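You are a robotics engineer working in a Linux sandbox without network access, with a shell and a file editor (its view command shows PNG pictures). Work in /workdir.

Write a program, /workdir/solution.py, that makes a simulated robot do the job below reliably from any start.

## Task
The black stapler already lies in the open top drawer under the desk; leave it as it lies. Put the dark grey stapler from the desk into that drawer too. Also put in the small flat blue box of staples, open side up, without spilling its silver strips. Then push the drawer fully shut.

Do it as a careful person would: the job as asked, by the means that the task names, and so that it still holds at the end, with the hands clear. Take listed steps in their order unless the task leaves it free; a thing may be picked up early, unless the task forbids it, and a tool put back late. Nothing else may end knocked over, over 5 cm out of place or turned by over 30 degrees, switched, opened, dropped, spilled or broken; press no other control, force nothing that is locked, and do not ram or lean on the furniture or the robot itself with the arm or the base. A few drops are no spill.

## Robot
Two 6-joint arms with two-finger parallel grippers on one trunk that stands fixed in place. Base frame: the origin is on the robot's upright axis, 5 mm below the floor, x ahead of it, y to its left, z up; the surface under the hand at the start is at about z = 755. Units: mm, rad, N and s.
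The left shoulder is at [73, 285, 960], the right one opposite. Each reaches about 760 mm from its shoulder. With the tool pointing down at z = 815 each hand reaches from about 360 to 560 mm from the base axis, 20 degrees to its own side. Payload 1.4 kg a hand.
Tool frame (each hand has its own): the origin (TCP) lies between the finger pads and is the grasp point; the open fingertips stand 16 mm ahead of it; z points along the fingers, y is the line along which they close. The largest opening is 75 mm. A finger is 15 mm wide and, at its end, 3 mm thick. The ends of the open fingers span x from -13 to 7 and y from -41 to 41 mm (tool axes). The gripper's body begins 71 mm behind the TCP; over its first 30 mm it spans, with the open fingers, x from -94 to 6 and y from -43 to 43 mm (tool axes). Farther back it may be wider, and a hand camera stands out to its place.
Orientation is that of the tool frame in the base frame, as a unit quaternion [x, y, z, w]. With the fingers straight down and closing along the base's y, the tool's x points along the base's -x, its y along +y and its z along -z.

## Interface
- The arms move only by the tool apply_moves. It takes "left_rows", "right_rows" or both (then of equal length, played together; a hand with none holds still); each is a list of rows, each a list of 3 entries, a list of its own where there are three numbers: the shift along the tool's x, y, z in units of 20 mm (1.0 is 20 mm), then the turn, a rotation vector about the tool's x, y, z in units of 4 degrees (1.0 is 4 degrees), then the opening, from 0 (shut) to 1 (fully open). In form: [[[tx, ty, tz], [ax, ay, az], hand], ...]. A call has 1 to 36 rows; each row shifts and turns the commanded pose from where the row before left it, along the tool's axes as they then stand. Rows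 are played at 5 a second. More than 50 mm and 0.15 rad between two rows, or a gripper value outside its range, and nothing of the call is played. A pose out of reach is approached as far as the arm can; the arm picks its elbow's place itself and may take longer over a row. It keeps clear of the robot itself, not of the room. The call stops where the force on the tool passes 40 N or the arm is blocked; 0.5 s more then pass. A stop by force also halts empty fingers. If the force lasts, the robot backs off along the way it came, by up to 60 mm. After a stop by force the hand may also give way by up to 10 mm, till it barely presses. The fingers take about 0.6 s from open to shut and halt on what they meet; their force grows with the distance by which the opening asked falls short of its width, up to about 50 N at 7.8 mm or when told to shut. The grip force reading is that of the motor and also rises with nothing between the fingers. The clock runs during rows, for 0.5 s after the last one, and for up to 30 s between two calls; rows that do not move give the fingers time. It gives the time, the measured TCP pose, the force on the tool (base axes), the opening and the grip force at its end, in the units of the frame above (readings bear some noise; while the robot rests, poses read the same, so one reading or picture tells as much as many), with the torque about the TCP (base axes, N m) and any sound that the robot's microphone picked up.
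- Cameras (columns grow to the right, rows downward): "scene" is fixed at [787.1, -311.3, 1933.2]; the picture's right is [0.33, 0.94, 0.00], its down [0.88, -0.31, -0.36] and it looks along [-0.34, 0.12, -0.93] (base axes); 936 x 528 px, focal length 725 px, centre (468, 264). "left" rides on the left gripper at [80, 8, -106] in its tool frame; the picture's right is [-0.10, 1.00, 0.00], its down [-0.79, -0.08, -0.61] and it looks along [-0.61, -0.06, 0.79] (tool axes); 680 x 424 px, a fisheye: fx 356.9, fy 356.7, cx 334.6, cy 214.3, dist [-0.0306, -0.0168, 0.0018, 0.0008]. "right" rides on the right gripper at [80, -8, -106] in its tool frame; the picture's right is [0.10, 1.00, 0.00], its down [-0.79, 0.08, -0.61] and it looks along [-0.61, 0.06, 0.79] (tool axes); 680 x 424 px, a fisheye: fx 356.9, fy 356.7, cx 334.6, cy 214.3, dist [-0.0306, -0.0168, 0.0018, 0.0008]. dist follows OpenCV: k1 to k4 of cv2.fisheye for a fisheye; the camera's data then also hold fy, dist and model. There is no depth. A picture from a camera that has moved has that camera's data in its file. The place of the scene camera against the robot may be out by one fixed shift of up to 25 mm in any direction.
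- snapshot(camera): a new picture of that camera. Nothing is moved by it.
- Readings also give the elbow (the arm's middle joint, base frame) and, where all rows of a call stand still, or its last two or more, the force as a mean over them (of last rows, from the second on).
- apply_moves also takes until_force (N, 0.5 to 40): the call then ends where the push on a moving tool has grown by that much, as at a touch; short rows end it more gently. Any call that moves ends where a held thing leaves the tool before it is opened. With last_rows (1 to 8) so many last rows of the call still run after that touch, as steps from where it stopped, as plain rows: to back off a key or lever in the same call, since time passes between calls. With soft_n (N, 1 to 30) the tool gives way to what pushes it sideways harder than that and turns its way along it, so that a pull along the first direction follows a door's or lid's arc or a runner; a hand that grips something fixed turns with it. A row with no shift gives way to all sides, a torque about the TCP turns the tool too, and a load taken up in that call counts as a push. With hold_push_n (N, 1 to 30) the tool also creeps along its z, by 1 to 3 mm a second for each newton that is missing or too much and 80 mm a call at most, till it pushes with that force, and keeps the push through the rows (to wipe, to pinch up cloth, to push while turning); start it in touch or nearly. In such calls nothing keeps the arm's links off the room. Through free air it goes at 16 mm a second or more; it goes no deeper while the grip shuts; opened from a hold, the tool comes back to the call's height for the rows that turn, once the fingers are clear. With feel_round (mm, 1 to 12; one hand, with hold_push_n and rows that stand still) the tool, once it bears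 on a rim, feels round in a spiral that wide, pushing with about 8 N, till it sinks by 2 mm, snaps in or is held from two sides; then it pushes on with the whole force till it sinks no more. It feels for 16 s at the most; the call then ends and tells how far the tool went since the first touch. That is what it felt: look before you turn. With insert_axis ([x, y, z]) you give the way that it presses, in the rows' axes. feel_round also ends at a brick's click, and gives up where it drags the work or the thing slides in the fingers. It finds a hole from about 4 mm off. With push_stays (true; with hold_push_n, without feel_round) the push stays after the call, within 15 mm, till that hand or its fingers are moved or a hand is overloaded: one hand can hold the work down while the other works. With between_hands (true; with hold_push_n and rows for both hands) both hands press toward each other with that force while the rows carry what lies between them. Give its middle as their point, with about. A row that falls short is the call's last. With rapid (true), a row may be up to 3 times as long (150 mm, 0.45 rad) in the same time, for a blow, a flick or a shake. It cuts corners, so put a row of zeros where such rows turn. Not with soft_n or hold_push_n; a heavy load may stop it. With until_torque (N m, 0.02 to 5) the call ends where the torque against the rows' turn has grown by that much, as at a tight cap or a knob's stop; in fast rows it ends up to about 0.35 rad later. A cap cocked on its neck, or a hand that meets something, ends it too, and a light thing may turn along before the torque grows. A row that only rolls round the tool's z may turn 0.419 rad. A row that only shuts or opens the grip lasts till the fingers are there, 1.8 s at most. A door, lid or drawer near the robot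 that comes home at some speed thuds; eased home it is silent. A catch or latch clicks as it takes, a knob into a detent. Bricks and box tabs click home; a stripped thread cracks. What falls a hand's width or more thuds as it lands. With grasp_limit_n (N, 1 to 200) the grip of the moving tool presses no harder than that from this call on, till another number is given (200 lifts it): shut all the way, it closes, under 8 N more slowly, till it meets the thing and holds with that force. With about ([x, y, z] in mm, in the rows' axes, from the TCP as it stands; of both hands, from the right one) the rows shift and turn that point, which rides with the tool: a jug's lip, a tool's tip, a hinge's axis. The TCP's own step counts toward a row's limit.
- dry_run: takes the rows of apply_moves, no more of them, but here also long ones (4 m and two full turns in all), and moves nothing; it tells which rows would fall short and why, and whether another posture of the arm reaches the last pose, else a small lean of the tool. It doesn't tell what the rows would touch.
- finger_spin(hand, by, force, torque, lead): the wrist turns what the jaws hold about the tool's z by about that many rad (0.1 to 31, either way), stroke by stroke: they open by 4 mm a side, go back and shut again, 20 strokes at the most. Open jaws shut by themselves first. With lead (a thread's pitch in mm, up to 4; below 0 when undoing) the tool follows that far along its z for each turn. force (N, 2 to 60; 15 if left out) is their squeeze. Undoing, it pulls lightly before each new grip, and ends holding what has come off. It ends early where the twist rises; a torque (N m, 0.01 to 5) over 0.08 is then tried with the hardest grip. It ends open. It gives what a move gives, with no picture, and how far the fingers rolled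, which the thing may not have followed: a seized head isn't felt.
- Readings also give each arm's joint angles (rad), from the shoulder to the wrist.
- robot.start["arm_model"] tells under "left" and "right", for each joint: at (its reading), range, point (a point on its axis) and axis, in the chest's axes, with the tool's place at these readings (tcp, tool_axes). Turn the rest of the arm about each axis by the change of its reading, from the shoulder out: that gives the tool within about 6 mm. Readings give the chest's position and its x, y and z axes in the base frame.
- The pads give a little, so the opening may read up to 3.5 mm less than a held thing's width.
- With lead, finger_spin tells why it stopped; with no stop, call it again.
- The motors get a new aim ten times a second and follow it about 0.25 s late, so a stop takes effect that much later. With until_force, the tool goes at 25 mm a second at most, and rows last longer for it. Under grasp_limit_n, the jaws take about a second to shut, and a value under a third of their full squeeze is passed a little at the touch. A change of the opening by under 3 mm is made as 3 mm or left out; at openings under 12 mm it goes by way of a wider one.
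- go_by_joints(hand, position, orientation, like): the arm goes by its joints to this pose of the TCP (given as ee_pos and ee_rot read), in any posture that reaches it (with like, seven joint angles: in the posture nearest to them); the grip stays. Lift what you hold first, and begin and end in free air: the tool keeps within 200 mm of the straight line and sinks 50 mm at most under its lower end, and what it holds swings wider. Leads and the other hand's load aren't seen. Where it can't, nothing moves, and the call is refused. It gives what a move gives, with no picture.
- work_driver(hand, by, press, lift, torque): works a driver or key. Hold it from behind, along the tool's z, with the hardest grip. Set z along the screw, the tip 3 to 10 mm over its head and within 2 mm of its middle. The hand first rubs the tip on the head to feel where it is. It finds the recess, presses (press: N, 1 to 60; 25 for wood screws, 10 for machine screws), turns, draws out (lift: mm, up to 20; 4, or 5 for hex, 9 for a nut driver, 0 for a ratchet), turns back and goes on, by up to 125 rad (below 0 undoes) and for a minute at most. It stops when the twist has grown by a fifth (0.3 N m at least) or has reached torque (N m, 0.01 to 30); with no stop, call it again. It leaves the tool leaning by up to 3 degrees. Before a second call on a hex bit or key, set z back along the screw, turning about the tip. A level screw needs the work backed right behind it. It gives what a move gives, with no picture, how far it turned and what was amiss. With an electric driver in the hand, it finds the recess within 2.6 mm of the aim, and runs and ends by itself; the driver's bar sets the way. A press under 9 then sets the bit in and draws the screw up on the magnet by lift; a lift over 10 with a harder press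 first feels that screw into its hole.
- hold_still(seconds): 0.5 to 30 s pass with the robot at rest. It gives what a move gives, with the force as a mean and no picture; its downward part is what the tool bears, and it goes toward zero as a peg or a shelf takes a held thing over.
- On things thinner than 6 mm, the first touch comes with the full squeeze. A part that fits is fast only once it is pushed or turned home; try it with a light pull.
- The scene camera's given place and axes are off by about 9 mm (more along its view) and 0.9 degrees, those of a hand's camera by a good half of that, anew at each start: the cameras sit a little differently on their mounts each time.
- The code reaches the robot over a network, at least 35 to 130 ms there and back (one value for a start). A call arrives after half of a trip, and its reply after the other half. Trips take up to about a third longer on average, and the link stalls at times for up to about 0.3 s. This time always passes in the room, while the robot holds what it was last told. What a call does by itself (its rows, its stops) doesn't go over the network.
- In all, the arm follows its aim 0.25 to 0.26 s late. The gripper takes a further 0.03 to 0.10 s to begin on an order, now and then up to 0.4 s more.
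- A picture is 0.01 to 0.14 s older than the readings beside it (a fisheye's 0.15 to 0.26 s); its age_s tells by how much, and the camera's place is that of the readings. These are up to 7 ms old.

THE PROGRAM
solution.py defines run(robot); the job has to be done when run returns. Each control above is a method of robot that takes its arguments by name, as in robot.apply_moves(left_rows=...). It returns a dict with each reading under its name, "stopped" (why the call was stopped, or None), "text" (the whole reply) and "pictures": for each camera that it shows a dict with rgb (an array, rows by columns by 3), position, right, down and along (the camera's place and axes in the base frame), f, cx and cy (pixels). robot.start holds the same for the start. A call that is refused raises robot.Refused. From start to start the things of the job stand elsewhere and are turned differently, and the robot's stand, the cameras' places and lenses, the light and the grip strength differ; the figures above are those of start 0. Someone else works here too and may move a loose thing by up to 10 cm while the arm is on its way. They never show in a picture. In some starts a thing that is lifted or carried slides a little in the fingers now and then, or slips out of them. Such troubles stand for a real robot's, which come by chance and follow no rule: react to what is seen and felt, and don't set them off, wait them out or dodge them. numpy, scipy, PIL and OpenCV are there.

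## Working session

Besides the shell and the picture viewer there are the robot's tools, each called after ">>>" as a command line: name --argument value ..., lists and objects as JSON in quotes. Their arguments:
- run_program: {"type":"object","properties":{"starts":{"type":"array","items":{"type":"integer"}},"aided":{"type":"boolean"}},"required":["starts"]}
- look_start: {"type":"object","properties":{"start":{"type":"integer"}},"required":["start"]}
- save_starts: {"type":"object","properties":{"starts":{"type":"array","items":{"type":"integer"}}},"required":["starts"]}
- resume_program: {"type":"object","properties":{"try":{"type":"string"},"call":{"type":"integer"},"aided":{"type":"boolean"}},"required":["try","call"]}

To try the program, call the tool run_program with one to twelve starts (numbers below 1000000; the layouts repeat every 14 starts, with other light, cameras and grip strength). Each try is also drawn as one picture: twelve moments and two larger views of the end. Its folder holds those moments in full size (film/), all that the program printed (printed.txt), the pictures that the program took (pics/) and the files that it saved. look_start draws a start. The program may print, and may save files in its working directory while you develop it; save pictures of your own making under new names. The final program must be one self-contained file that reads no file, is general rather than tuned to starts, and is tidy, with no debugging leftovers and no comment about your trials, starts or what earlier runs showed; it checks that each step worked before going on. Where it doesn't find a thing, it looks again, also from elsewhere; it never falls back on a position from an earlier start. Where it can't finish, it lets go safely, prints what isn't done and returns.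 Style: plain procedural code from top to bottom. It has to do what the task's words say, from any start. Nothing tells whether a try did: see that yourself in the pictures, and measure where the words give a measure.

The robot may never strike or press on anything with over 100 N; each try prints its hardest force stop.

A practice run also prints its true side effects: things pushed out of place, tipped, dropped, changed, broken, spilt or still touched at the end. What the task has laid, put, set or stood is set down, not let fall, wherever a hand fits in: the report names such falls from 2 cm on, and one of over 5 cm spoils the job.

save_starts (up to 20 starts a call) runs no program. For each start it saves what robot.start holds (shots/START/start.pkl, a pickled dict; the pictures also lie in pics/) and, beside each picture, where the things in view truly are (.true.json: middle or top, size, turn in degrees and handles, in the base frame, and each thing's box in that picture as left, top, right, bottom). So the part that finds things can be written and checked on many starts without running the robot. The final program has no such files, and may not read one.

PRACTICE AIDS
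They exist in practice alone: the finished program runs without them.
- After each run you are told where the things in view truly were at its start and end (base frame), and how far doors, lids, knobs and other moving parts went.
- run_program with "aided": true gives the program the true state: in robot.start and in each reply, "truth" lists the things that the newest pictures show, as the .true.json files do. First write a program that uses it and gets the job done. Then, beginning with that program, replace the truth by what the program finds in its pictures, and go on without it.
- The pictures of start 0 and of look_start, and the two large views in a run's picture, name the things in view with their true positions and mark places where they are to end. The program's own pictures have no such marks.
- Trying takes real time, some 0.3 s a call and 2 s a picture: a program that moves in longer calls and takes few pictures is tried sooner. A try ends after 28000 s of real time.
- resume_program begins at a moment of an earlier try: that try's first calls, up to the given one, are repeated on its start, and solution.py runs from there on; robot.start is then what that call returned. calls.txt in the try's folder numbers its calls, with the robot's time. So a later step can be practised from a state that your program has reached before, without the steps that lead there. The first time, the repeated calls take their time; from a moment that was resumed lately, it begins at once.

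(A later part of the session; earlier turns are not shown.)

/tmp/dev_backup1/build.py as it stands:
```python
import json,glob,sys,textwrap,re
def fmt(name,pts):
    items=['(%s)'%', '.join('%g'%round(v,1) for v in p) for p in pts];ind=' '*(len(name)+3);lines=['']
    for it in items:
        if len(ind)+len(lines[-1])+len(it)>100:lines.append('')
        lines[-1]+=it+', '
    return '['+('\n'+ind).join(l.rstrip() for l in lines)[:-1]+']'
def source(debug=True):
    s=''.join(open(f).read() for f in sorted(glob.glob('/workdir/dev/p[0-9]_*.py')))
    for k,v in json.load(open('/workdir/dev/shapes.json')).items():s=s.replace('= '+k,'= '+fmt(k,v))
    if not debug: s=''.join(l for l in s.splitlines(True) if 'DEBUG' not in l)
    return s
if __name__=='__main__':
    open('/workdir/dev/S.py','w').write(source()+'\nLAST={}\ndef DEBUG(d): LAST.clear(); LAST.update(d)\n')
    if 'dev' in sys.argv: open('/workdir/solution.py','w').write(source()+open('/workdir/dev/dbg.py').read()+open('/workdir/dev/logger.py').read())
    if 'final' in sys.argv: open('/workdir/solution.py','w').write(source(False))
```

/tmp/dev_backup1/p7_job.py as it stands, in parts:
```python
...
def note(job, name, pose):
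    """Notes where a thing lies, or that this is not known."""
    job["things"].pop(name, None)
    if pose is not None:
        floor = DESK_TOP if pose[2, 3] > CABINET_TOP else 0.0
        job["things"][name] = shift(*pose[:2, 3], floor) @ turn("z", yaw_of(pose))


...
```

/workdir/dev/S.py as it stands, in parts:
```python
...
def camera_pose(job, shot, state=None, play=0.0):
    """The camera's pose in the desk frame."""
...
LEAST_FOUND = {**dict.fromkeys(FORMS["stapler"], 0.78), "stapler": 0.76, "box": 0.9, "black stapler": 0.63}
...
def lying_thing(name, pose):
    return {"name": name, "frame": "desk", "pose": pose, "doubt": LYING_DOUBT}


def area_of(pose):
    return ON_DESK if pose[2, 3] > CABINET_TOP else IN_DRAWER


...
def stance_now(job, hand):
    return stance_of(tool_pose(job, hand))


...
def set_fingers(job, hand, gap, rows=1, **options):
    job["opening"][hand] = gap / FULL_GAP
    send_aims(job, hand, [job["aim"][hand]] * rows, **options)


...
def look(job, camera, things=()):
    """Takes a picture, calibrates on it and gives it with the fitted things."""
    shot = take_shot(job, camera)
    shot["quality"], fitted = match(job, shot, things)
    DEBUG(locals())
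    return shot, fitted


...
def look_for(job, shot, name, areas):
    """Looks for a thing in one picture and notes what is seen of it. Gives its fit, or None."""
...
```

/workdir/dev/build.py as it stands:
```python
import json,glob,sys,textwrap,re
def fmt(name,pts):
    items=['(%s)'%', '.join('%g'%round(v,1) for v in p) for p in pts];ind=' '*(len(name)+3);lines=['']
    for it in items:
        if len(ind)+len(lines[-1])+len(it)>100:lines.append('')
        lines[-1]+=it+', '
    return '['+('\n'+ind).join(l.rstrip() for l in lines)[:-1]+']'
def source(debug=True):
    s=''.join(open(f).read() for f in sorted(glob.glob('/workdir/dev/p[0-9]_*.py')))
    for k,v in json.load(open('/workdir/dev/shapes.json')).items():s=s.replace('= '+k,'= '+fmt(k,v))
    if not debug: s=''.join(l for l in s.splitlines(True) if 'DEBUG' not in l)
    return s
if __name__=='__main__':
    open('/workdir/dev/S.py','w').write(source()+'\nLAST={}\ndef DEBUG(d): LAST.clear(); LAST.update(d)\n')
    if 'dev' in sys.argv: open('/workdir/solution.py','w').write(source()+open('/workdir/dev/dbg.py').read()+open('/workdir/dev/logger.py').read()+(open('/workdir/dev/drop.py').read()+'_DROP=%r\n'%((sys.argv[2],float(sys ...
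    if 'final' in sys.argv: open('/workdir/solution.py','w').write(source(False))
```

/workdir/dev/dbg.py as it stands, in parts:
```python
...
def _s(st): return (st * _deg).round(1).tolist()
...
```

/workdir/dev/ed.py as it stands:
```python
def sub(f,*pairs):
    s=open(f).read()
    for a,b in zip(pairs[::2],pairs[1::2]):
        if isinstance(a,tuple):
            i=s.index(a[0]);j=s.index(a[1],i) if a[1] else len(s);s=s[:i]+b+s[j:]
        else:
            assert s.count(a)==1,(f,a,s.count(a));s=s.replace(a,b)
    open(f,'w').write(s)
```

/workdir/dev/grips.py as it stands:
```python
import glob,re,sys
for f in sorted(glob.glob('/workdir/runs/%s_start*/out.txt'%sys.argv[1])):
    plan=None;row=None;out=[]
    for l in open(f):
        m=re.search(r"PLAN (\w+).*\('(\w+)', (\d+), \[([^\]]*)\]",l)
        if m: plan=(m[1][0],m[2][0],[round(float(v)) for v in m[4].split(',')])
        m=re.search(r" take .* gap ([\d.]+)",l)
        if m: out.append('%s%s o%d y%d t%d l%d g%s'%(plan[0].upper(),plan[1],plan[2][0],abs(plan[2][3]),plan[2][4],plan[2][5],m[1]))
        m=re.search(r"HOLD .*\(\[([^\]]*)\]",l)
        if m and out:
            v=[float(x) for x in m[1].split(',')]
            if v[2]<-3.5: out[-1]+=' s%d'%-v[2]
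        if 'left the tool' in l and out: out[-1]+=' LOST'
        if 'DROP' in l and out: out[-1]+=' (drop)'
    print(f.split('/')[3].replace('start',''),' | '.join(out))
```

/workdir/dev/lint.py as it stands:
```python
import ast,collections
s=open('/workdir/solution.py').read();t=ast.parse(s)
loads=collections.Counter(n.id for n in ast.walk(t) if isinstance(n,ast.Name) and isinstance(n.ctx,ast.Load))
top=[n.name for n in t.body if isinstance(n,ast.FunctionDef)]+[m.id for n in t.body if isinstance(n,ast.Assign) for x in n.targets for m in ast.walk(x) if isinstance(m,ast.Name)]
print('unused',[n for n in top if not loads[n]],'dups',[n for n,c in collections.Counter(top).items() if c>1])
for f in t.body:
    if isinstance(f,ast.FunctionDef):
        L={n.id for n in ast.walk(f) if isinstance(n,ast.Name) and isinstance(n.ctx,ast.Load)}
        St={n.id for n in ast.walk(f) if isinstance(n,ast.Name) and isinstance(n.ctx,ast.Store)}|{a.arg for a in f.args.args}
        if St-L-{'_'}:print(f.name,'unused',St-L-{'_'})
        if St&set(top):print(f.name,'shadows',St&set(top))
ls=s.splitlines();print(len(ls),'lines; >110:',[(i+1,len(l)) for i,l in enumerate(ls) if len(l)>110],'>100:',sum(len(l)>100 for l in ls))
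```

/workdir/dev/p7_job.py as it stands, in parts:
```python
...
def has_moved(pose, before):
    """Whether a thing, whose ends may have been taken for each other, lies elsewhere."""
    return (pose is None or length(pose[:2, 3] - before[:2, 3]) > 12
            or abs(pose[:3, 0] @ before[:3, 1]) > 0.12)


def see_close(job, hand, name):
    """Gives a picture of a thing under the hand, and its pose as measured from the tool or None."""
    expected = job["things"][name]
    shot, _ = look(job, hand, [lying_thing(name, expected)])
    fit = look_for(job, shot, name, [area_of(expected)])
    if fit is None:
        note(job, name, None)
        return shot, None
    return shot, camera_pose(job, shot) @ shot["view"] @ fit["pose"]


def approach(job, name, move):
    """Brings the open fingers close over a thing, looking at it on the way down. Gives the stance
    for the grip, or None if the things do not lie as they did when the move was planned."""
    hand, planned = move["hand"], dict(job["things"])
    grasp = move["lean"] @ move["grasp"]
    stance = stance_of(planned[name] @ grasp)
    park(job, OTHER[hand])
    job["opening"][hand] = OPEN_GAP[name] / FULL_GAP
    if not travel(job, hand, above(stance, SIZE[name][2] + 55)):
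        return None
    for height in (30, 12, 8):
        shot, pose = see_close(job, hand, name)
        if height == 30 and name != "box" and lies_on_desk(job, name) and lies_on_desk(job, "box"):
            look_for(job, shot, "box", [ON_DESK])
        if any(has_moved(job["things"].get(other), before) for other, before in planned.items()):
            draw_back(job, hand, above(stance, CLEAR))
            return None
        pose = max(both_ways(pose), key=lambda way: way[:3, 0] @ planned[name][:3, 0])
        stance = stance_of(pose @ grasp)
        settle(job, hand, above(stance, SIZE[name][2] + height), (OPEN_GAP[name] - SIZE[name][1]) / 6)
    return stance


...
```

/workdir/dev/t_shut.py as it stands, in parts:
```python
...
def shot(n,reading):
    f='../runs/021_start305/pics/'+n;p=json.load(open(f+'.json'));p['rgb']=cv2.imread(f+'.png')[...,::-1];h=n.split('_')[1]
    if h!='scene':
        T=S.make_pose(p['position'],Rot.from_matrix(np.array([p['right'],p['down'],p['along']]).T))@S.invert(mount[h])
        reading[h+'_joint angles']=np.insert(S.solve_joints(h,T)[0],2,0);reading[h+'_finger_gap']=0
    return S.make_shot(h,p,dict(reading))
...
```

```bash
cd /workdir/dev; python3 - <<'E'
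from ed import sub
sub('p7_job.py',('def see_close','def approach'),'''def see_close(job, hand, name):
    """Gives a picture of a thing under the hand, and its pose as measured from the tool or None.
    Where the thing is expected, a part of it will do, for the drawer's side may hide the rest."""
    expected = job["things"][name]
    shot, (part,) = look(job, hand, [lying_thing(name, expected)])
    in_place = (part["found"] > LEAST_FOUND[name] and part["in view"] > 0.25
                and not has_moved(part["pose"], expected))
    fit = look_for(job, shot, name, [area_of(expected)]) or (part if in_place else None)
    if fit is None:
        note(job, name, None)
        return shot, None
    return shot, camera_pose(job, shot) @ shot["view"] @ fit["pose"]


''')
E
cat drop.py
```

```text
# ---- development only: lets the held thing fall once during its carry into the drawer
_play, _dropped = play, []
def play(job, hand, poses, **options):
    held, caller = job["held"], _sys._getframe(1)
    if not (held and held["name"] == _DROP[0] and not _dropped and caller.f_code.co_name == "travel" and caller.f_locals["stance"][2] < 250):
        return _play(job, hand, poses, **options)
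    _dropped.append(1)
    share = np.random.default_rng(int(job["robot"].start["pictures"]["scene"]["rgb"].sum())).uniform(*_DROP[1:])
    n = max(1, int(share * len(poses)))
    _play(job, hand, poses[:n], **options)
    print("DROP at", _s(stance_now(job, hand)))
    set_fingers(job, hand, min(finger_gap(job, hand) + 6, 75), rows=3)
    set_fingers(job, hand, 0, rows=3)
    return False
```

```bash
cd /workdir/dev; cp drop.py drop_carry.py; cat > drop.py <<'E'


# ---- development only: opens the fingers once just above the drawer's floor
_nudge, _dropped = nudge, []
def nudge(job, hand, move, step=10, **options):
    held, caller = job["held"], _sys._getframe(1)
    if not (held and held["name"] == _DROP[0] and not _dropped and caller.f_code.co_name == "touch_down" and caller.f_locals["stance"][2] < 100):
        return _nudge(job, hand, move, step, **options)
    _dropped.append(1)
    print("DROP at", _s(stance_now(job, hand)))
    set_fingers(job, hand, 75, rows=3)
    return False
E
python3 build.py dev box 0 0
```

```text
(no output)
```

>>> run_program --starts '[500,311,300,320]' --aided true

```text
start 500: the program ran to its end; ended at 253 s after 143 calls; force stops 0; side effects: none; picture: runs/031_start500/film.png
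truly, at the start (base frame, mm): grey stapler middle [298.0, -465.0, 775.0], turned 115.0 degrees; top desk drawer top [518.0, -81.0, 479.0], turned 177.0 degrees; staple box middle [415.0, -342.0, 766.0], turned 177.0 degrees; top drawer middle [520.0, -67.0, 506.0], slid to 341.0 (shut 0.0, open 350.0); grey stapler lever middle [290.0, -468.0, 803.0], turned to -0.0 degrees (shut 0.0, open 10.0); staple strip middle [389.0, -342.0, 766.0], turned 180.0 degrees; grey stapler magazine middle [301.0, -464.0, 791.0], turned to 0.0 degrees (shut 0.0, open 6.0); grey stapler tray middle [287.0, -470.0, 786.0], slid to 0.2 (shut 0.0, open 82.0); staple strip middle [415.0, -343.0, 766.0], turned 177.0 degrees; grey stapler release button middle [361.0, -436.0, 774.0], slid to -0.0 (shut 0.0, open 3.0); staple strip middle [441.0, -343.0, 766.0], turned 174.0 degrees; drawer key middle [376.0, 110.0, 588.0], turned to 0.0 degrees (shut 0.0, open 90.0)
truly, at the end (base frame, mm): top drawer middle [500.0, -408.0, 506.0], slid to -0.0 (shut 0.0, open 350.0); drawer key middle [356.0, -231.0, 588.0], turned to 0.0 degrees (shut 0.0, open 90.0)
truly, parts that move: top drawer slides from 0 (shut) to 350 (open) mm: 341 at the start, -0 to 341 on the way, -0 at the end; grey stapler lever turns from 0 (shut) to 10 (open) degrees: -0 at the start, -0 to 2.1 on the way, -0 at the end; grey stapler magazine turns from 0 (shut) to 6 (open) degrees: 0 at the start, 0 to 2.1 on the way, 0 at the end; grey stapler tray slides from 0 (shut) to 82 (open) mm: 0.2 at the start, 0 to 0.2 on the way, 0 at the end; grey stapler release button slides from 0 (shut) to 3 (open) mm: -0 at the start, -0 to -0 on the way, -0 at the end; drawer key turns from 0 (shut) to 90 (open) degrees: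 0 at the start, 0 to 0 on the way, 0 at the end; black stapler lever turns from 0 (shut) to 12 (open) degrees: -0 at the start, -0 to -0 on the way, -0 at the end; middle drawer slides from 0 (shut) to 350 (open) mm: 0 at the start, 0 to 0 on the way, 0 at the end
Done: both things are in the drawer and it is shut. | cpu 67 s

start 311: the program ran to its end; ended at 268 s after 153 calls; force stops 0; side effects: none; picture: runs/031_start311/film.png
truly, at the start (base frame, mm): grey stapler middle [286.0, -376.0, 768.0], turned -11.0 degrees; top desk drawer top [534.0, -81.0, 472.0], turned 179.0 degrees; staple box middle [440.0, -345.0, 759.0], turned 179.0 degrees; top drawer middle [535.0, -67.0, 498.0], slid to 341.0 (shut 0.0, open 350.0); grey stapler lever middle [288.0, -369.0, 795.0], turned to -0.0 degrees (shut 0.0, open 10.0); grey stapler tray middle [289.0, -365.0, 778.0], slid to 0.2 (shut 0.0, open 82.0); staple strip middle [414.0, -346.0, 759.0], turned -178.0 degrees; staple strip middle [440.0, -346.0, 759.0], turned 179.0 degrees; staple strip middle [466.0, -345.0, 759.0], turned 176.0 degrees; drawer key middle [385.0, 105.0, 581.0], turned to 0.0 degrees (shut 0.0, open 90.0)
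truly, at the end (base frame, mm): top drawer middle [528.0, -408.0, 498.0], slid to -0.0 (shut 0.0, open 350.0); drawer key middle [377.0, -236.0, 581.0], turned to 0.0 degrees (shut 0.0, open 90.0); desk lamp middle [119.0, -863.0, 979.0], turned -91.0 degrees
truly, parts that move: top drawer slides from 0 (shut) to 350 (open) mm: 341 at the start, -0 to 341 on the way, -0 at the end; grey stapler lever turns from 0 (shut) to 10 (open) degrees: -0 at the start, -0 to -0 on the way, -0 at the end; grey stapler tray slides from 0 (shut) to 82 (open) mm: 0.2 at the start, 0.2 to 0.2 on the way, 0.2 at the end; drawer key turns from 0 (shut) to 90 (open) degrees: 0 at the start, 0 to 0 on the way, 0 at the end; black stapler lever turns from 0 (shut) to 12 (open) degrees: -0 at the start, -0 to -0 on the way, -0 at the end; black stapler tray slides from 0 (shut) to 82 (open) mm: 0.2 at the start, 0.2 to 0.2 on the way, 0.2 at the end; black stapler magazine turns from 0 (shut) to 8 (open) degrees: 0 at the start, 0 to 0 on the way, 0 at the end; middle drawer slides from 0 (shut) to 350 (open) mm: 0 at the start, 0 to 0 on the way, 0 at the end
Done: both things are in the drawer and it is shut. | cpu 78 s

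start 300: the program ran to its end; ended at 417 s after 213 calls; force stops 0; side effects: none; picture: runs/031_start300/film.png
truly, at the start (base frame, mm): grey stapler middle [298.0, -267.0, 761.0], turned -171.0 degrees; top desk drawer top [534.0, 45.0, 465.0], turned -176.0 degrees; staple box middle [467.0, -227.0, 752.0], turned -176.0 degrees; top drawer middle [534.0, 59.0, 492.0], slid to 341.0 (shut 0.0, open 350.0); grey stapler lever middle [300.0, -275.0, 789.0], turned to -0.0 degrees (shut 0.0, open 10.0); grey stapler release button middle [288.0, -198.0, 760.0], slid to -0.0 (shut 0.0, open 3.0); staple strip middle [441.0, -231.0, 752.0], turned -173.0 degrees; staple strip middle [467.0, -228.0, 752.0], turned -176.0 degrees; staple strip middle [493.0, -225.0, 752.0], turned -179.0 degrees
truly, at the end (base frame, mm): top drawer middle [560.0, -281.0, 492.0], slid to -0.0 (shut 0.0, open 350.0); desk lamp middle [199.0, -775.0, 973.0], turned -86.0 degrees; desk lamp switch middle [275.0, -816.0, 767.0], slid to -0.0 (shut 0.0, open 2.0); invoice top sheet middle [-79.0, -556.0, 745.0], its own corners [[-20.0, -442.0, 745.0], [-166.0, -461.0, 745.0], [-139.0, -669.0, 745.0], [8.0, -650.0, 745.0]], 100% lying open; invoice bottom sheet middle [-84.0, -553.0, 745.0], its own corners [[-27.0, -438.0, 745.0], [-173.0, -461.0, 745.0], [-140.0, -668.0, 745.0], [6.0, -645.0, 745.0]], 100% lying open; desk lamp plug middle [407.0, -874.0, 915.0], turned -176.0 degrees
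truly, parts that move: top drawer slides from 0 (shut) to 350 (open) mm: 341 at the start, -0 to 341 on the way, -0 at the end; grey stapler lever turns from 0 (shut) to 10 (open) degrees: -0 at the start, -0 to -0 on the way, -0 at the end; grey stapler release button slides from 0 (shut) to 3 (open) mm: -0 at the start, -0 to -0 on the way, -0 at the end; desk lamp switch slides from 0 (shut) to 2 (open) mm: -0 at the start, -0 to -0 on the way, -0 at the end; drawer key turns from 0 (shut) to 90 (open) degrees: 0 at the start, 0 to 0 on the way, 0 at the end; black stapler lever turns from 0 (shut) to 12 (open) degrees: -0 at the start, -0 to -0 on the way, -0 at the end; black stapler release button slides from 0 (shut) to 3 (open) mm: -0 at the start, -0 to -0 on the way, -0 at the end; lock bar slides from 0 (shut) to 6 (open) mm: -0 at the start, -0 to -0 on the way, -0 at the end
Not done: the box could not be taken and laid into the drawer. | cpu 179 s

start 320: the program ran to its end; ended at 297 s after 176 calls; force stops 0; side effects: none; picture: runs/031_start320/film.png
truly, at the start (base frame, mm): grey stapler middle [456.0, -211.0, 759.0], turned -141.0 degrees; top desk drawer top [458.0, 200.0, 463.0], turned -141.0 degrees; staple box middle [558.0, -61.0, 750.0], turned -141.0 degrees; top drawer middle [450.0, 211.0, 490.0], slid to 341.0 (shut 0.0, open 350.0); grey stapler release button middle [412.0, -157.0, 759.0], slid to -0.0 (shut 0.0, open 3.0); grey stapler lever middle [461.0, -217.0, 787.0], turned to -0.0 degrees (shut 0.0, open 10.0); staple strip middle [540.0, -79.0, 750.0], turned -138.0 degrees; staple strip middle [559.0, -62.0, 750.0], turned -141.0 degrees; staple strip middle [578.0, -45.0, 750.0], turned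 -144.0 degrees; drawer key middle [224.0, 244.0, 572.0], turned to 0.0 degrees (shut 0.0, open 90.0)
truly, at the end (base frame, mm): top drawer middle [666.0, -52.0, 490.0], slid to -0.0 (shut 0.0, open 350.0); invoice top sheet middle [299.0, -643.0, 744.0], its own corners [[283.0, -516.0, 744.0], [173.0, -616.0, 744.0], [315.0, -771.0, 744.0], [424.0, -671.0, 744.0]], 100% lying open; invoice bottom sheet middle [294.0, -644.0, 743.0], its own corners [[274.0, -517.0, 743.0], [168.0, -619.0, 743.0], [313.0, -771.0, 743.0], [420.0, -668.0, 743.0]], 100% lying open; order form top sheet middle [149.0, -760.0, 744.0], its own corners [[148.0, -632.0, 744.0], [28.0, -717.0, 744.0], [149.0, -889.0, 744.0], [270.0, -803.0, 744.0]], 100% lying open; order form bottom sheet middle [144.0, -760.0, 743.0], its own corners [[140.0, -632.0, 743.0], [22.0, -721.0, 743.0], [148.0, -889.0, 743.0], [266.0, -800.0, 743.0]], 100% lying open
truly, parts that move: top drawer slides from 0 (shut) to 350 (open) mm: 341 at the start, -0 to 341 on the way, -0 at the end; grey stapler release button slides from 0 (shut) to 3 (open) mm: -0 at the start, -0 to -0 on the way, -0 at the end; grey stapler lever turns from 0 (shut) to 10 (open) degrees: -0 at the start, -0 to -0 on the way, -0 at the end; drawer key turns from 0 (shut) to 90 (open) degrees: 0 at the start, 0 to 0 on the way, 0 at the end; lock bar slides from 0 (shut) to 6 (open) mm: -0 at the start, -0 to -0 on the way, -0 at the end; black stapler lever turns from 0 (shut) to 12 (open) degrees: -0 at the start, -0 to -0 on the way, -0 at the end; black stapler tray slides from 0 (shut) to 82 (open) mm: 0.2 at the start, 0.2 to 0.2 on the way, 0.2 at the end; black stapler release button slides from 0 (shut) to 3 (open) mm: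 -0 at the start, -0 to -0 on the way, -0 at the end
Done: both things are in the drawer and it is shut. | cpu 65 s
```

```bash
cd /workdir/dev; python3 build.py final; python3 lint.py; R=$(ls ../runs | tail -1 | cut -c1-3); python3 grips.py $R; for f in ../runs/${R}_*/out.txt; do sed -n '/DROP/,/PUSH/p' $f | grep -c PLAN; done
```

```text
unused ['run'] dups ['SHAPES']
1592 lines; >110: [] >100: 44
031_300 Sr o0 y0 t-6 l0 g40.0 | Sl o0 y0 t-12 l0 g40.0 | Br o0 y0 t18 l0 g64.7 (drop)
031_311 Sr o24 y180 t0 l0 g40.6 | Br o0 y0 t12 l0 g64.7 s4 (drop) | Br o-15 y0 t6 l0 g64.7
031_320 Sr o0 y0 t0 l0 g40.0 s3 | Sl o-24 y180 t-12 l0 g39.2 | Br o0 y0 t24 l0 g64.8 | Bl o0 y0 t24 l0 g64.8 (drop) | Bl o0 y180 t18 l0 g64.8
031_500 Sr o0 y180 t0 l0 g39.9 LOST | Sr o0 y180 t0 l0 g39.9 | Br o0 y0 t12 l0 g64.8 (drop) | Br o0 y0 t12 l0 g64.8
11
4
1
1
```

```bash
cd /workdir; ls dev; wc -l dev/p*.py; grep -n "DROP" runs/031_start300/out.txt; sed -n '/DROP/,$p' runs/031_start300/out.txt | head -70 | cut -c1-220
```

```text
S.py
build.py
calls.py
check_023.png
dbg.py
drop.py
drop_carry.py
e1.py
e2.py
e3.py
ed.py
final_018.py
final_021.py
final_023.py
find.pkl
find.txt
geo.pkl
geo.py
good_015.py
good_016.py
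grips.py
hand.pkl
inside.py
inside_021.png
inside_023.png
inside_029.png
k0.py
lag.py
learn.py
learn2.py
lint.py
logger.py
m0.png
m12.png
m16.png
m4.png
m8.png
mont.py
moved.py
p1_base.py
p2_shapes.py
p3_vision.py
p4_find.py
p5_plan.py
p6_move.py
p7_job.py
push.sh
refit.py
replay.py
search.pkl
shapes.json
shapes_new.json
show.py
side.py
sm.sh
spots.sh
stands.py
t.py
t_500.py
t_balls.py
t_ch2.py
t_chan.py
t_find.py
t_fit.py
t_hand.py
t_lag.py
t_model.py
t_plan.py
t_route.py
t_search.py
t_shut.py
t_side.py
t_silver.py
tr.sh
u.py
v.png
v2.png
  141 dev/p1_base.py
  103 dev/p2_shapes.py
  404 dev/p3_vision.py
   94 dev/p4_find.py
  338 dev/p5_plan.py
  201 dev/p6_move.py
  323 dev/p7_job.py
 1604 total
126:DROP at [-79.1, -57.6, 26.6, 0.1, 18.3, 0.2]
DROP at [-79.1, -57.6, 26.6, 0.1, 18.3, 0.2]
93 touch_down right [-79.6, -57.9, 17.1, 0.0, 18.0, 0.0] err [2.4, 1.5, -7.9, -0.1, 0.1, 0.1] gap 74.8 F [-4.5, -3.5, 3.8]
The box is not between the fingers; looking for it.
95   steer [1.3, 0.8, 4.8, -0.0, 0.3, 0.2] was [-7.7, -0.3, -18.1]
96   steer [0.0, 1.4, 0.0, -0.0, -0.1, 0.0] was [-29.1, -2.2, -74.2]
97 look scene q 0.87 slid -1.2 []
     TRUE staple box [-76.0, -59.0, 6.0, -179.0, 0.0]
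97  search box scene [([141.0, -113.0, 0.0], '0.30 0.65'), ([131.0, -122.0, 0.0], '0.29 0.68')]
97  spot box None 
98 look right q 0.61 slid -1.4 []
98  search box right [([-82.0, -61.0, 0.0], '1.00 0.57'), ([107.0, -29.0, -0.0], '0.51 1.00')]
98  spot box ('box', [-82.4, -61.0, 0.0, -0.0, 0.0, 1.0]) silver 0.38
98 PLAN box False ('right', 12, [-15.0, 0.0, 16.0, -0.0, 12.0, 0.0], [-94.6, -57.9, 16.0, -0.0, 12.0, 0.0])
99 travel right [-97.4, -61.2, 85.0, 1.0, 12.0, 0.0] err [-4.2, -4.6, -5.8, -0.2, -0.8, -0.2] gap 74.8 F [2.2, 2.4, -1.2]
100 look right q 0.77 slid -1.4 [('box', [-1.0, -0.6, 0.0, -0.0, 0.0, 0.0], '0.96 0.46')]
100  search box right [([-83.0, -62.0, 0.0], '0.96 0.46')]
100  search box right [([98.0, -25.0, -0.0], '0.56 0.99'), ([99.0, -26.0, -0.0], '0.51 0.99')]
100  spot box None 
101   steer [1.1, 1.7, 1.0, 0.2, 0.1, 0.4] was [10.9, -4.6, 28.0]
102   steer [-2.3, -1.1, 0.4, 0.2, -0.4, -0.4] was [-1.5, 1.6, 0.5]
103 look right q 0.87 slid -1.5 [('box', [-2.1, -0.8, -0.0, -0.0, 0.0, 0.2], '1.00 0.29')]
103  search box right [([-84.0, -62.0, -0.0], '1.00 0.29')]
103  search box right [([99.0, -27.0, -0.0], '0.46 0.96'), ([112.0, -27.0, 0.0], '0.43 0.68')]
103  spot box None 
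104   steer [3.7, 0.8, -0.3, -0.2, 0.4, 0.1] was [7.2, -0.2, 15.5]
105 look right q 0.84 slid -1.7 [('box', [-0.0, -0.0, -0.0, -0.0, -0.0, -0.0], '0.33 0.00')]
105  search box right [([-82.0, -61.0, 0.0], '0.33 0.00')]
105  search box right [([100.0, -12.0, -0.0], '0.85 0.40'), ([103.0, -12.0, -0.0], '0.43 0.56')]
105  spot box None 
107 look scene q 0.87 slid -1.5 []
107  search box scene [([141.0, -113.0, 0.0], '0.32 0.68'), ([130.0, -121.0, 0.0], '0.30 0.75')]
107  spot box None 
108 look right q 0.69 slid -2.1 []
108  search box right [([-81.0, -62.0, 0.0], '1.00 0.59'), ([99.0, -12.0, -0.0], '0.47 0.83')]
108  spot box ('box', [-81.5, -61.6, 0.0, 0.0, 0.0, 1.5]) silver 0.43
108 PLAN box False ('right', 13, [-15.0, 0.0, 16.0, -0.0, 12.0, 0.0], [-94.6, -57.9, 16.0, -0.0, 12.0, 0.0])
109 travel right [-96.5, -62.0, 85.0, 1.5, 12.0, 0.0] err [-4.2, -4.9, -6.4, 0.0, -1.1, -0.2] gap 74.8 F [-4.3, -1.5, 3.4]
110 look right q 0.77 slid -2.3 [('box', [-1.3, -0.4, 0.0, -0.0, 0.0, -0.3], '1.00 0.49')]
110  search box right [([-83.0, -62.0, 0.0], '1.00 0.49')]
110  search box right [([-83.0, -62.0, 0.0], '1.00 0.49'), ([113.0, -32.0, -0.0], '0.46 0.97')]
110  spot box None 
111   steer [0.7, 1.5, 1.0, 0.2, 0.3, -0.0] was [14.1, -4.5, 28.7]
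112 look right q 0.88 slid -2.5 [('box', [-2.5, 0.1, -0.0, 0.0, 0.0, -0.2], '1.00 0.28')]
112  search box right [([-84.0, -61.0, -0.0], '1.00 0.28')]
112  search box right [([-75.0, -52.0, -0.0], '0.86 0.29'), ([114.0, -19.0, -0.0], '0.42 0.59')]
112  spot box None 
113   steer [-0.3, -0.7, -0.1, -0.0, -0.1, 0.0] was [2.2, 3.5, 16.2]
114 look right q 0.93 slid -2.6 [('box', [-0.0, -0.0, -0.0, -0.0, -0.0, -0.0], '0.33 0.00')]
114  search box right [([-81.0, -62.0, -0.0], '0.33 0.00')]
114  search box right [([120.0, -19.0, 0.0], '0.58 0.53'), ([119.0, -3.0, -0.0], '0.50 0.47')]
114  spot box None 
116 look scene q 0.86 slid -1.9 []
116  search box scene [([131.0, -122.0, 0.0], '0.33 0.75'), ([142.0, -113.0, 0.0], '0.32 0.68')]
116  spot box None 
117 look right q 0.67 slid -2.4 []
117  search box right [([-81.0, -62.0, -0.0], '1.00 0.62'), ([-71.0, -71.0, -0.0], '0.42 0.69')]
117  spot box ('box', [-81.0, -61.7, -0.0, 0.0, 0.0, 1.6]) silver 0.46
117 PLAN box False ('right', 13, [-15.0, 0.0, 16.0, -0.0, 12.0, 0.0], [-94.6, -57.9, 16.0, -0.0, 12.0, 0.0])
118 travel right [-96.0, -62.1, 85.0, 1.6, 12.0, 0.0] err [-2.1, -2.3, -5.3, 0.2, -0.7, -0.2] gap 74.8 F [-5.0, -3.0, 4.2]
119 look right q 0.79 slid -2.6 [('box', [-1.1, 0.1, -0.0, 0.0, 0.0, 0.0], '1.00 0.49')]
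119  search box right [([-82.0, -61.0, -0.0], '1.00 0.49')]
119  search box right [([-73.0, -52.0, -0.0], '0.46 0.55'), ([105.0, -27.0, 0.0], '0.45 1.00')]
119  spot box None 
120   steer [1.4, 1.2, 1.2, 0.1, 0.3, 0.3] was [12.9, -3.4, 29.1]
121 look right q 0.90 slid -2.8 [('box', [-2.5, 0.4, -0.0, -0.0, 0.0, -0.5], '1.00 0.28')]
121  search box right [([-83.0, -61.0, -0.0], '1.00 0.29')]
121  search box right [([-74.0, -70.0, -0.0], '0.83 0.30'), ([101.0, -13.0, -0.0], '0.48 0.77')]
121  spot box None 
122   steer [-3.0, -0.4, -1.1, 0.1, -0.2, -0.2] was [1.9, 2.3, 16.3]
123 look right q 0.91 slid -2.9 [('box', [0.0, 0.0, 0.0, 0.0, 0.0, 0.0], '0.33 0.00')]
```

```bash
cd /workdir/dev; cat p7_job.py
```

```text
# ---------------------------------------------------------------- taking and setting down

# The box is of card, and a stapler that lies on its side is gripped on its lever.
GRIP_FORCE = {**dict.fromkeys(SHAPES, 9), "stapler": 40}
CLEAR = SIZE["stapler"][2] + 70


def is_between_fingers(job, hand, name):
    least = 35 if name in FORMS["stapler"] else SIZE[name][1] - 7
    return least < finger_gap(job, hand) < SIZE[name][1] + 4


def has_moved(pose, before):
    """Whether a thing, whose ends may have been taken for each other, lies elsewhere."""
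    return (pose is None or length(pose[:2, 3] - before[:2, 3]) > 12
            or abs(pose[:3, 0] @ before[:3, 1]) > 0.12)


def see_close(job, hand, name):
    """Gives a picture of a thing under the hand, and its pose as measured from the tool or None.
    Where the thing is expected, a part of it will do, for the drawer's side may hide the rest."""
    expected = job["things"][name]
    shot, (part,) = look(job, hand, [lying_thing(name, expected)])
    in_place = (part["found"] > LEAST_FOUND[name] and part["in view"] > 0.25
                and not has_moved(part["pose"], expected))
    fit = look_for(job, shot, name, [area_of(expected)]) or (part if in_place else None)
    if fit is None:
        note(job, name, None)
        return shot, None
    return shot, camera_pose(job, shot) @ shot["view"] @ fit["pose"]


def approach(job, name, move):
    """Brings the open fingers close over a thing, looking at it on the way down. Gives the stance
    for the grip, or None if the things do not lie as they did when the move was planned."""
    hand, planned = move["hand"], dict(job["things"])
    grasp = move["lean"] @ move["grasp"]
    stance = stance_of(planned[name] @ grasp)
    park(job, OTHER[hand])
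    job["opening"][hand] = OPEN_GAP[name] / FULL_GAP
    if not travel(job, hand, above(stance, SIZE[name][2] + 55)):
        return None
    for height in (30, 12, 8):
        shot, pose = see_close(job, hand, name)
        if height == 30 and name != "box" and lies_on_desk(job, name) and lies_on_desk(job, "box"):
            look_for(job, shot, "box", [ON_DESK])
        if any(has_moved(job["things"].get(other), before) for other, before in planned.items()):
            draw_back(job, hand, above(stance, CLEAR))
            return None
        pose = max(both_ways(pose), key=lambda way: way[:3, 0] @ planned[name][:3, 0])
        stance = stance_of(pose @ grasp)
        settle(job, hand, above(stance, SIZE[name][2] + height), (OPEN_GAP[name] - SIZE[name][1]) / 6)
    return stance


def take(job, name, move):
    """Grips a thing with the fingertips down at the desk, and lifts it. False if it isn't held."""
    hand, stance = move["hand"], approach(job, name, move)
    if stance is None:
        return False
    if touch_down(job, hand, stance, 7) < 8:
        if overhangs(name, stance):
            steer(job, hand, above(stance_now(job, hand), 5))
        set_fingers(job, hand, 0, rows=3, grasp_limit_n=GRIP_FORCE[name])
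        job["held"] = {"name": name, "hand": hand, "frame": "tool", "pose": invert(move["grasp"]),
                       "doubt": HELD_DOUBT}
    DEBUG(locals())
    note(job, name, None)
    if not job["held"]:
        draw_back(job, hand, above(stance, CLEAR))
    elif still_held(job):
        from_chest = np.r_[invert(desk_pose(job["state"]))[:3, 0], 0, 0, 0]
        lifted = above(stance, 35)
        rose = nudge(job, hand, lifted - stance + 5 * from_chest + 12 * UP, step=8)
        if rose and error_to(job, hand, lifted)[2] > 7:
            steer(job, hand, lifted, step=8)
    return still_held(job)


def let_go(job):
    """Opens the fingers and draws the hand up and clear."""
    name, hand = job["held"]["name"], job["held"]["hand"]
    stance, job["held"] = stance_now(job, hand), None
    set_fingers(job, hand, OPEN_GAP[name], rows=2)
    steer(job, hand, above(stance, 20), step=6)
    steer(job, hand, above(stance, 95), step=15)


def still_held(job):
    """Whether the thing is between the fingers. If not, the hand draws back."""
    held = job["held"]
    if held and not is_between_fingers(job, held["hand"], held["name"]):
        print(f"The {held['name']} is not between the fingers; looking for it.")
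        let_go(job)
    return job["held"] is not None


def see_hold(job, grasp):
    """Looks how the held thing sits in the fingers. Gives how much lower it hangs than it was
    gripped, or None if the picture does not tell."""
    held = job["held"]
    name, shot = held["name"], take_shot(job, held["hand"])
    fit = match(job, shot, [held])[1][0]
    if fit["found"] < 0.75:
        slides = np.arange(0, SIZE[name][2] - 5, SIZE[name][2] / 3)
        fit = best_fit(job, shot, [{**held, "pose": invert(grasp) @ shift(z=-slide)} for slide in slides])
    DEBUG(locals())
    if fit is None:
        return None
    held["pose"] = fit["pose"]
    return max(0.0, -apply(grasp @ fit["pose"], CORNERS[name])[:, 2].min())


def bring_down(job, goal, grasp):
    """Carries the held thing to a pose and lowers it. True if it rests there, still held."""
    name, hand = job["held"]["name"], job["held"]["hand"]
    stance, tallest = stance_of(goal @ grasp), SIZE["stapler"][2]
    heights = (WALL_TOP + 40, tallest + 12) if area_of(goal) is IN_DRAWER else (45,)
    sag = max(0.0, -apply(grasp @ job["held"]["pose"], CORNERS[name])[:, 2].min())
    arrived = travel(job, hand, stance + (heights[0] + sag) * UP)
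    for height in heights:
        if arrived:
            settle(job, hand, stance + (height + (sag or 0)) * UP, 8)
        if not still_held(job) or not arrived:
            return False
        sag = see_hold(job, grasp)
    # Unless the hold and both other things have been seen, the hand feels its way from higher up.
    all_seen = sag is not None and len(job["things"]) == 2
    height = touch_down(job, hand, stance + (sag or 0) * UP, 9 if all_seen else tallest)
    if not still_held(job):
        return False
    if height > 15 + (SIZE[name][2] if sag is None else (see_hold(job, grasp) or sag) - sag):
        x, y, _ = SIZE[name] / 2
        job["felt"].append(obstacle((-x, x), (-y, y), (0, height), goal))
        draw_back(job, hand, stance + (heights[0] + height) * UP)
        return False
    return True


def move_thing(job, name, move):
    """Makes a planned move. A thing that slides as it is lifted, or can't be set down at the
    goal, goes back to where it lay. True if the hand has set it down."""
    origin = job["things"][name]
    if not take(job, name, move):
        return False
    firm = (see_hold(job, move["grasp"]) or 0) < 0.45 * SIZE[name][2]
    for goal in (move["goal"] if firm else origin, origin, origin):
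        if still_held(job) and bring_down(job, goal, move["grasp"]):
            let_go(job)
            note(job, name, goal)
            see_close(job, move["hand"], name)
            return True
    if still_held(job):
        touch_down(job, move["hand"], stance_now(job, move["hand"]) - 300 * UP, 300)
        let_go(job)
    return False


def stow(job, thing):
    """Lays a thing into the drawer, taking it up again wherever it may fall. Gives what is amiss,
    or None once it has been set down and seen there."""
    laid = False
    for _ in range(12):
        if job["things"].keys().isdisjoint(FORMS[thing]):
            job["lost"] = True
            if not locate(job, thing, [ON_DESK, IN_DRAWER]):
                return f"the {thing} was not found"
        name, = job["things"].keys() & FORMS[thing]
        if laid and not lies_on_desk(job, name):
            return None
        move = plan_move(job, name)
        if move is None:
            break
        laid = move_thing(job, name, move)
    return f"the {thing} could not be taken and laid into the drawer"


# ---------------------------------------------------------------- shutting the drawer

PUSH_HEIGHT = HANDLE_BOTTOM - 18
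PUSH_START = HANDLE_FRONT + 10
FIRM_PUSH = 32.0
INWARD = np.array([0, -1.0, 0, 0, 0, 0])


def plan_push(job):
    """The hand, its stance at the open drawer's handle, and how far it can push the drawer in."""
    x, yaw, tilt = grid(np.arange(-55, 50, 20), np.radians(np.arange(-150, -25, 10)),
                        np.radians(np.arange(20, 56, 5)))
    stances = np.c_[x, 0 * x + PUSH_START, 0 * x + PUSH_HEIGHT, yaw, tilt, 0 * x]
    costs = abs(x) / 30 + 4 * (yaw + np.pi / 2)**2 + 30 * (tilt - 0.7)**2
    now, choices = job["state"][SLID], []
    for hand in HANDS:
        worst = np.zeros(len(x))
        for slid in np.r_[np.arange(now - 40, DRAWER_TRAVEL - 50, 20), DRAWER_TRAVEL]:
            boxes = fixed_obstacles(job) + drawer_obstacles(max(slid, now))
            worst = np.maximum(worst, stance_risks(job, hand, stances + slid * INWARD, 0, boxes))
            if slid == DRAWER_TRAVEL:
                worst += risk(joints_at(job, hand, stances + (slid + 50) * INWARD)[1] + 10)
            if worst.min() < 25 and (slid > now + 30 or slid == DRAWER_TRAVEL):
                choices.append((-slid, (worst + costs).min(), hand, (worst + costs).argmin()))
    if not choices:
        return None
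    slid, _, hand, best = min(choices)
    DEBUG(locals())
    return hand, stances[best], -slid


def expect_slid(job, slid, doubt):
    job["state"][SLID] = slid
    job["doubt"][SLID] = job["doubt"][:, SLID] = 0
    job["doubt"][SLID, SLID] = doubt**2


def push_force(job, hand):
    return desk_pose(job["state"])[:3, 1] @ job["reading"][hand + "_force"]


def press_home(job, hand):
    """Eases the drawer on till a step after its catch has clicked, or till it stands a firm push.
    True if it has clicked."""
    for _ in range(32):
        DEBUG(locals())
        clicked = "click" in str(job["reading"].get("heard"))
        if push_force(job, hand) > FIRM_PUSH or not nudge(job, hand, 5 * INWARD, step=3) or clicked:
            return clicked
    return False


def push_drawer(job, hand, stance, goal):
    """Pushes the drawer in at its handle with the shut fingers, backs off and looks how far it went.
    True if it is seen shut, for which the pictures must agree more closely if no click was heard."""
    start, clicked = job["state"][SLID], False
    park(job, OTHER[hand])
    job["opening"][hand] = 0.0
    if not travel(job, hand, stance + (start - 45) * INWARD):
        return False
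    look(job, hand)
    for slid in np.r_[np.arange(start - 15, goal - 35, 60), min(goal, DRAWER_TRAVEL - 24)]:
        if not steer(job, hand, stance + slid * INWARD, step=12) or push_force(job, hand) > FIRM_PUSH:
            break
        DEBUG(locals())
    else:
        clicked = goal == DRAWER_TRAVEL and press_home(job, hand)
    reached = stance[1] - stance_now(job, hand)[1]
    draw_back(job, hand, stance + (reached - 50) * INWARD)
    expect_slid(job, np.clip(reached, start, DRAWER_TRAVEL), 8)
    look(job, hand)
    look(job, "scene")
    return job["state"][SLID] > DRAWER_TRAVEL - (12 if clicked else 6)


def shut_drawer(job):
    """Pushes the drawer in, if need be with one hand after the other. True once it is shut."""
    job["things"], job["felt"] = {}, []
    for _ in range(4):
        push = plan_push(job)
        if push is None:
            return False
        if push_drawer(job, *push):
            return True
    return False


# ---------------------------------------------------------------- the job

def find_furniture(job):
    """Finds the desk in the scene camera's picture, if need be with the hands moved out of the way."""
    shot = make_shot("scene", job["reading"]["pictures"]["scene"], job["reading"])
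    for _ in range(2):
        if find_desk(job, shot):
            return True
        for hand in HANDS:
            aside = shift(0, 80 * SIDE[hand], 30) @ job["aim"][hand]
            send_aims(job, hand, between(job["aim"][hand], aside, 20, 0.1))
        shot = take_shot(job, "scene")
    return find_desk(job, shot)


def do_job(job):
    """Gives a list of what is not done."""
    if not find_furniture(job):
        return ["the desk with its open drawer was not found, so nothing is put away"]
    for hand in HANDS:
        look(job, hand)
    for name, area in (("box", ON_DESK), ("black stapler", IN_DRAWER), ("stapler", ON_DESK)):
        locate(job, name, [area])
    undone = [amiss for amiss in (stow(job, "stapler"), stow(job, "box")) if amiss]
    if "box" in job["things"] and not strips_are_in_box(job):
        undone.append("not all strips of staples show in the box")
    if any(lies_on_desk(job, name) for name in job["things"]):
        undone.append("the drawer is left open")
    elif not shut_drawer(job):
        undone.append("the drawer is not fully shut")
    return undone


def run(robot):
    start = robot.start
    job = {
        "robot": robot,
        "reading": start,
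        "first joints": {hand: read_joints(start, hand) for hand in HANDS},
        "state": np.zeros(STATE_SIZE),  # the calibration
        "doubt": np.diag(FIRST_DOUBT**2),  # its covariance
        "aim": {hand: read_pose(start, hand) for hand in HANDS},  # the commanded poses
        "trail": dict.fromkeys(HANDS, 0.0),  # how far the joints trail them by friction
        "opening": dict.fromkeys(HANDS, 1.0),
        "things": {},  # the pose of each thing that is known to lie somewhere
        "held": None,  # the thing in a hand, with its pose in the tool's frame
        "lost": False,  # whether a thing has gone missing, so that it may have tipped over
        "felt": [],  # obstacles that were met in setting a thing down
    }
    undone = do_job(job)
    if job["state"].any():
        for hand in HANDS:
            park(job, hand)
    if undone:
        print(f"Not done: {'; '.join(undone)}.")
    else:
        print("Done: both things are in the drawer and it is shut.")
```

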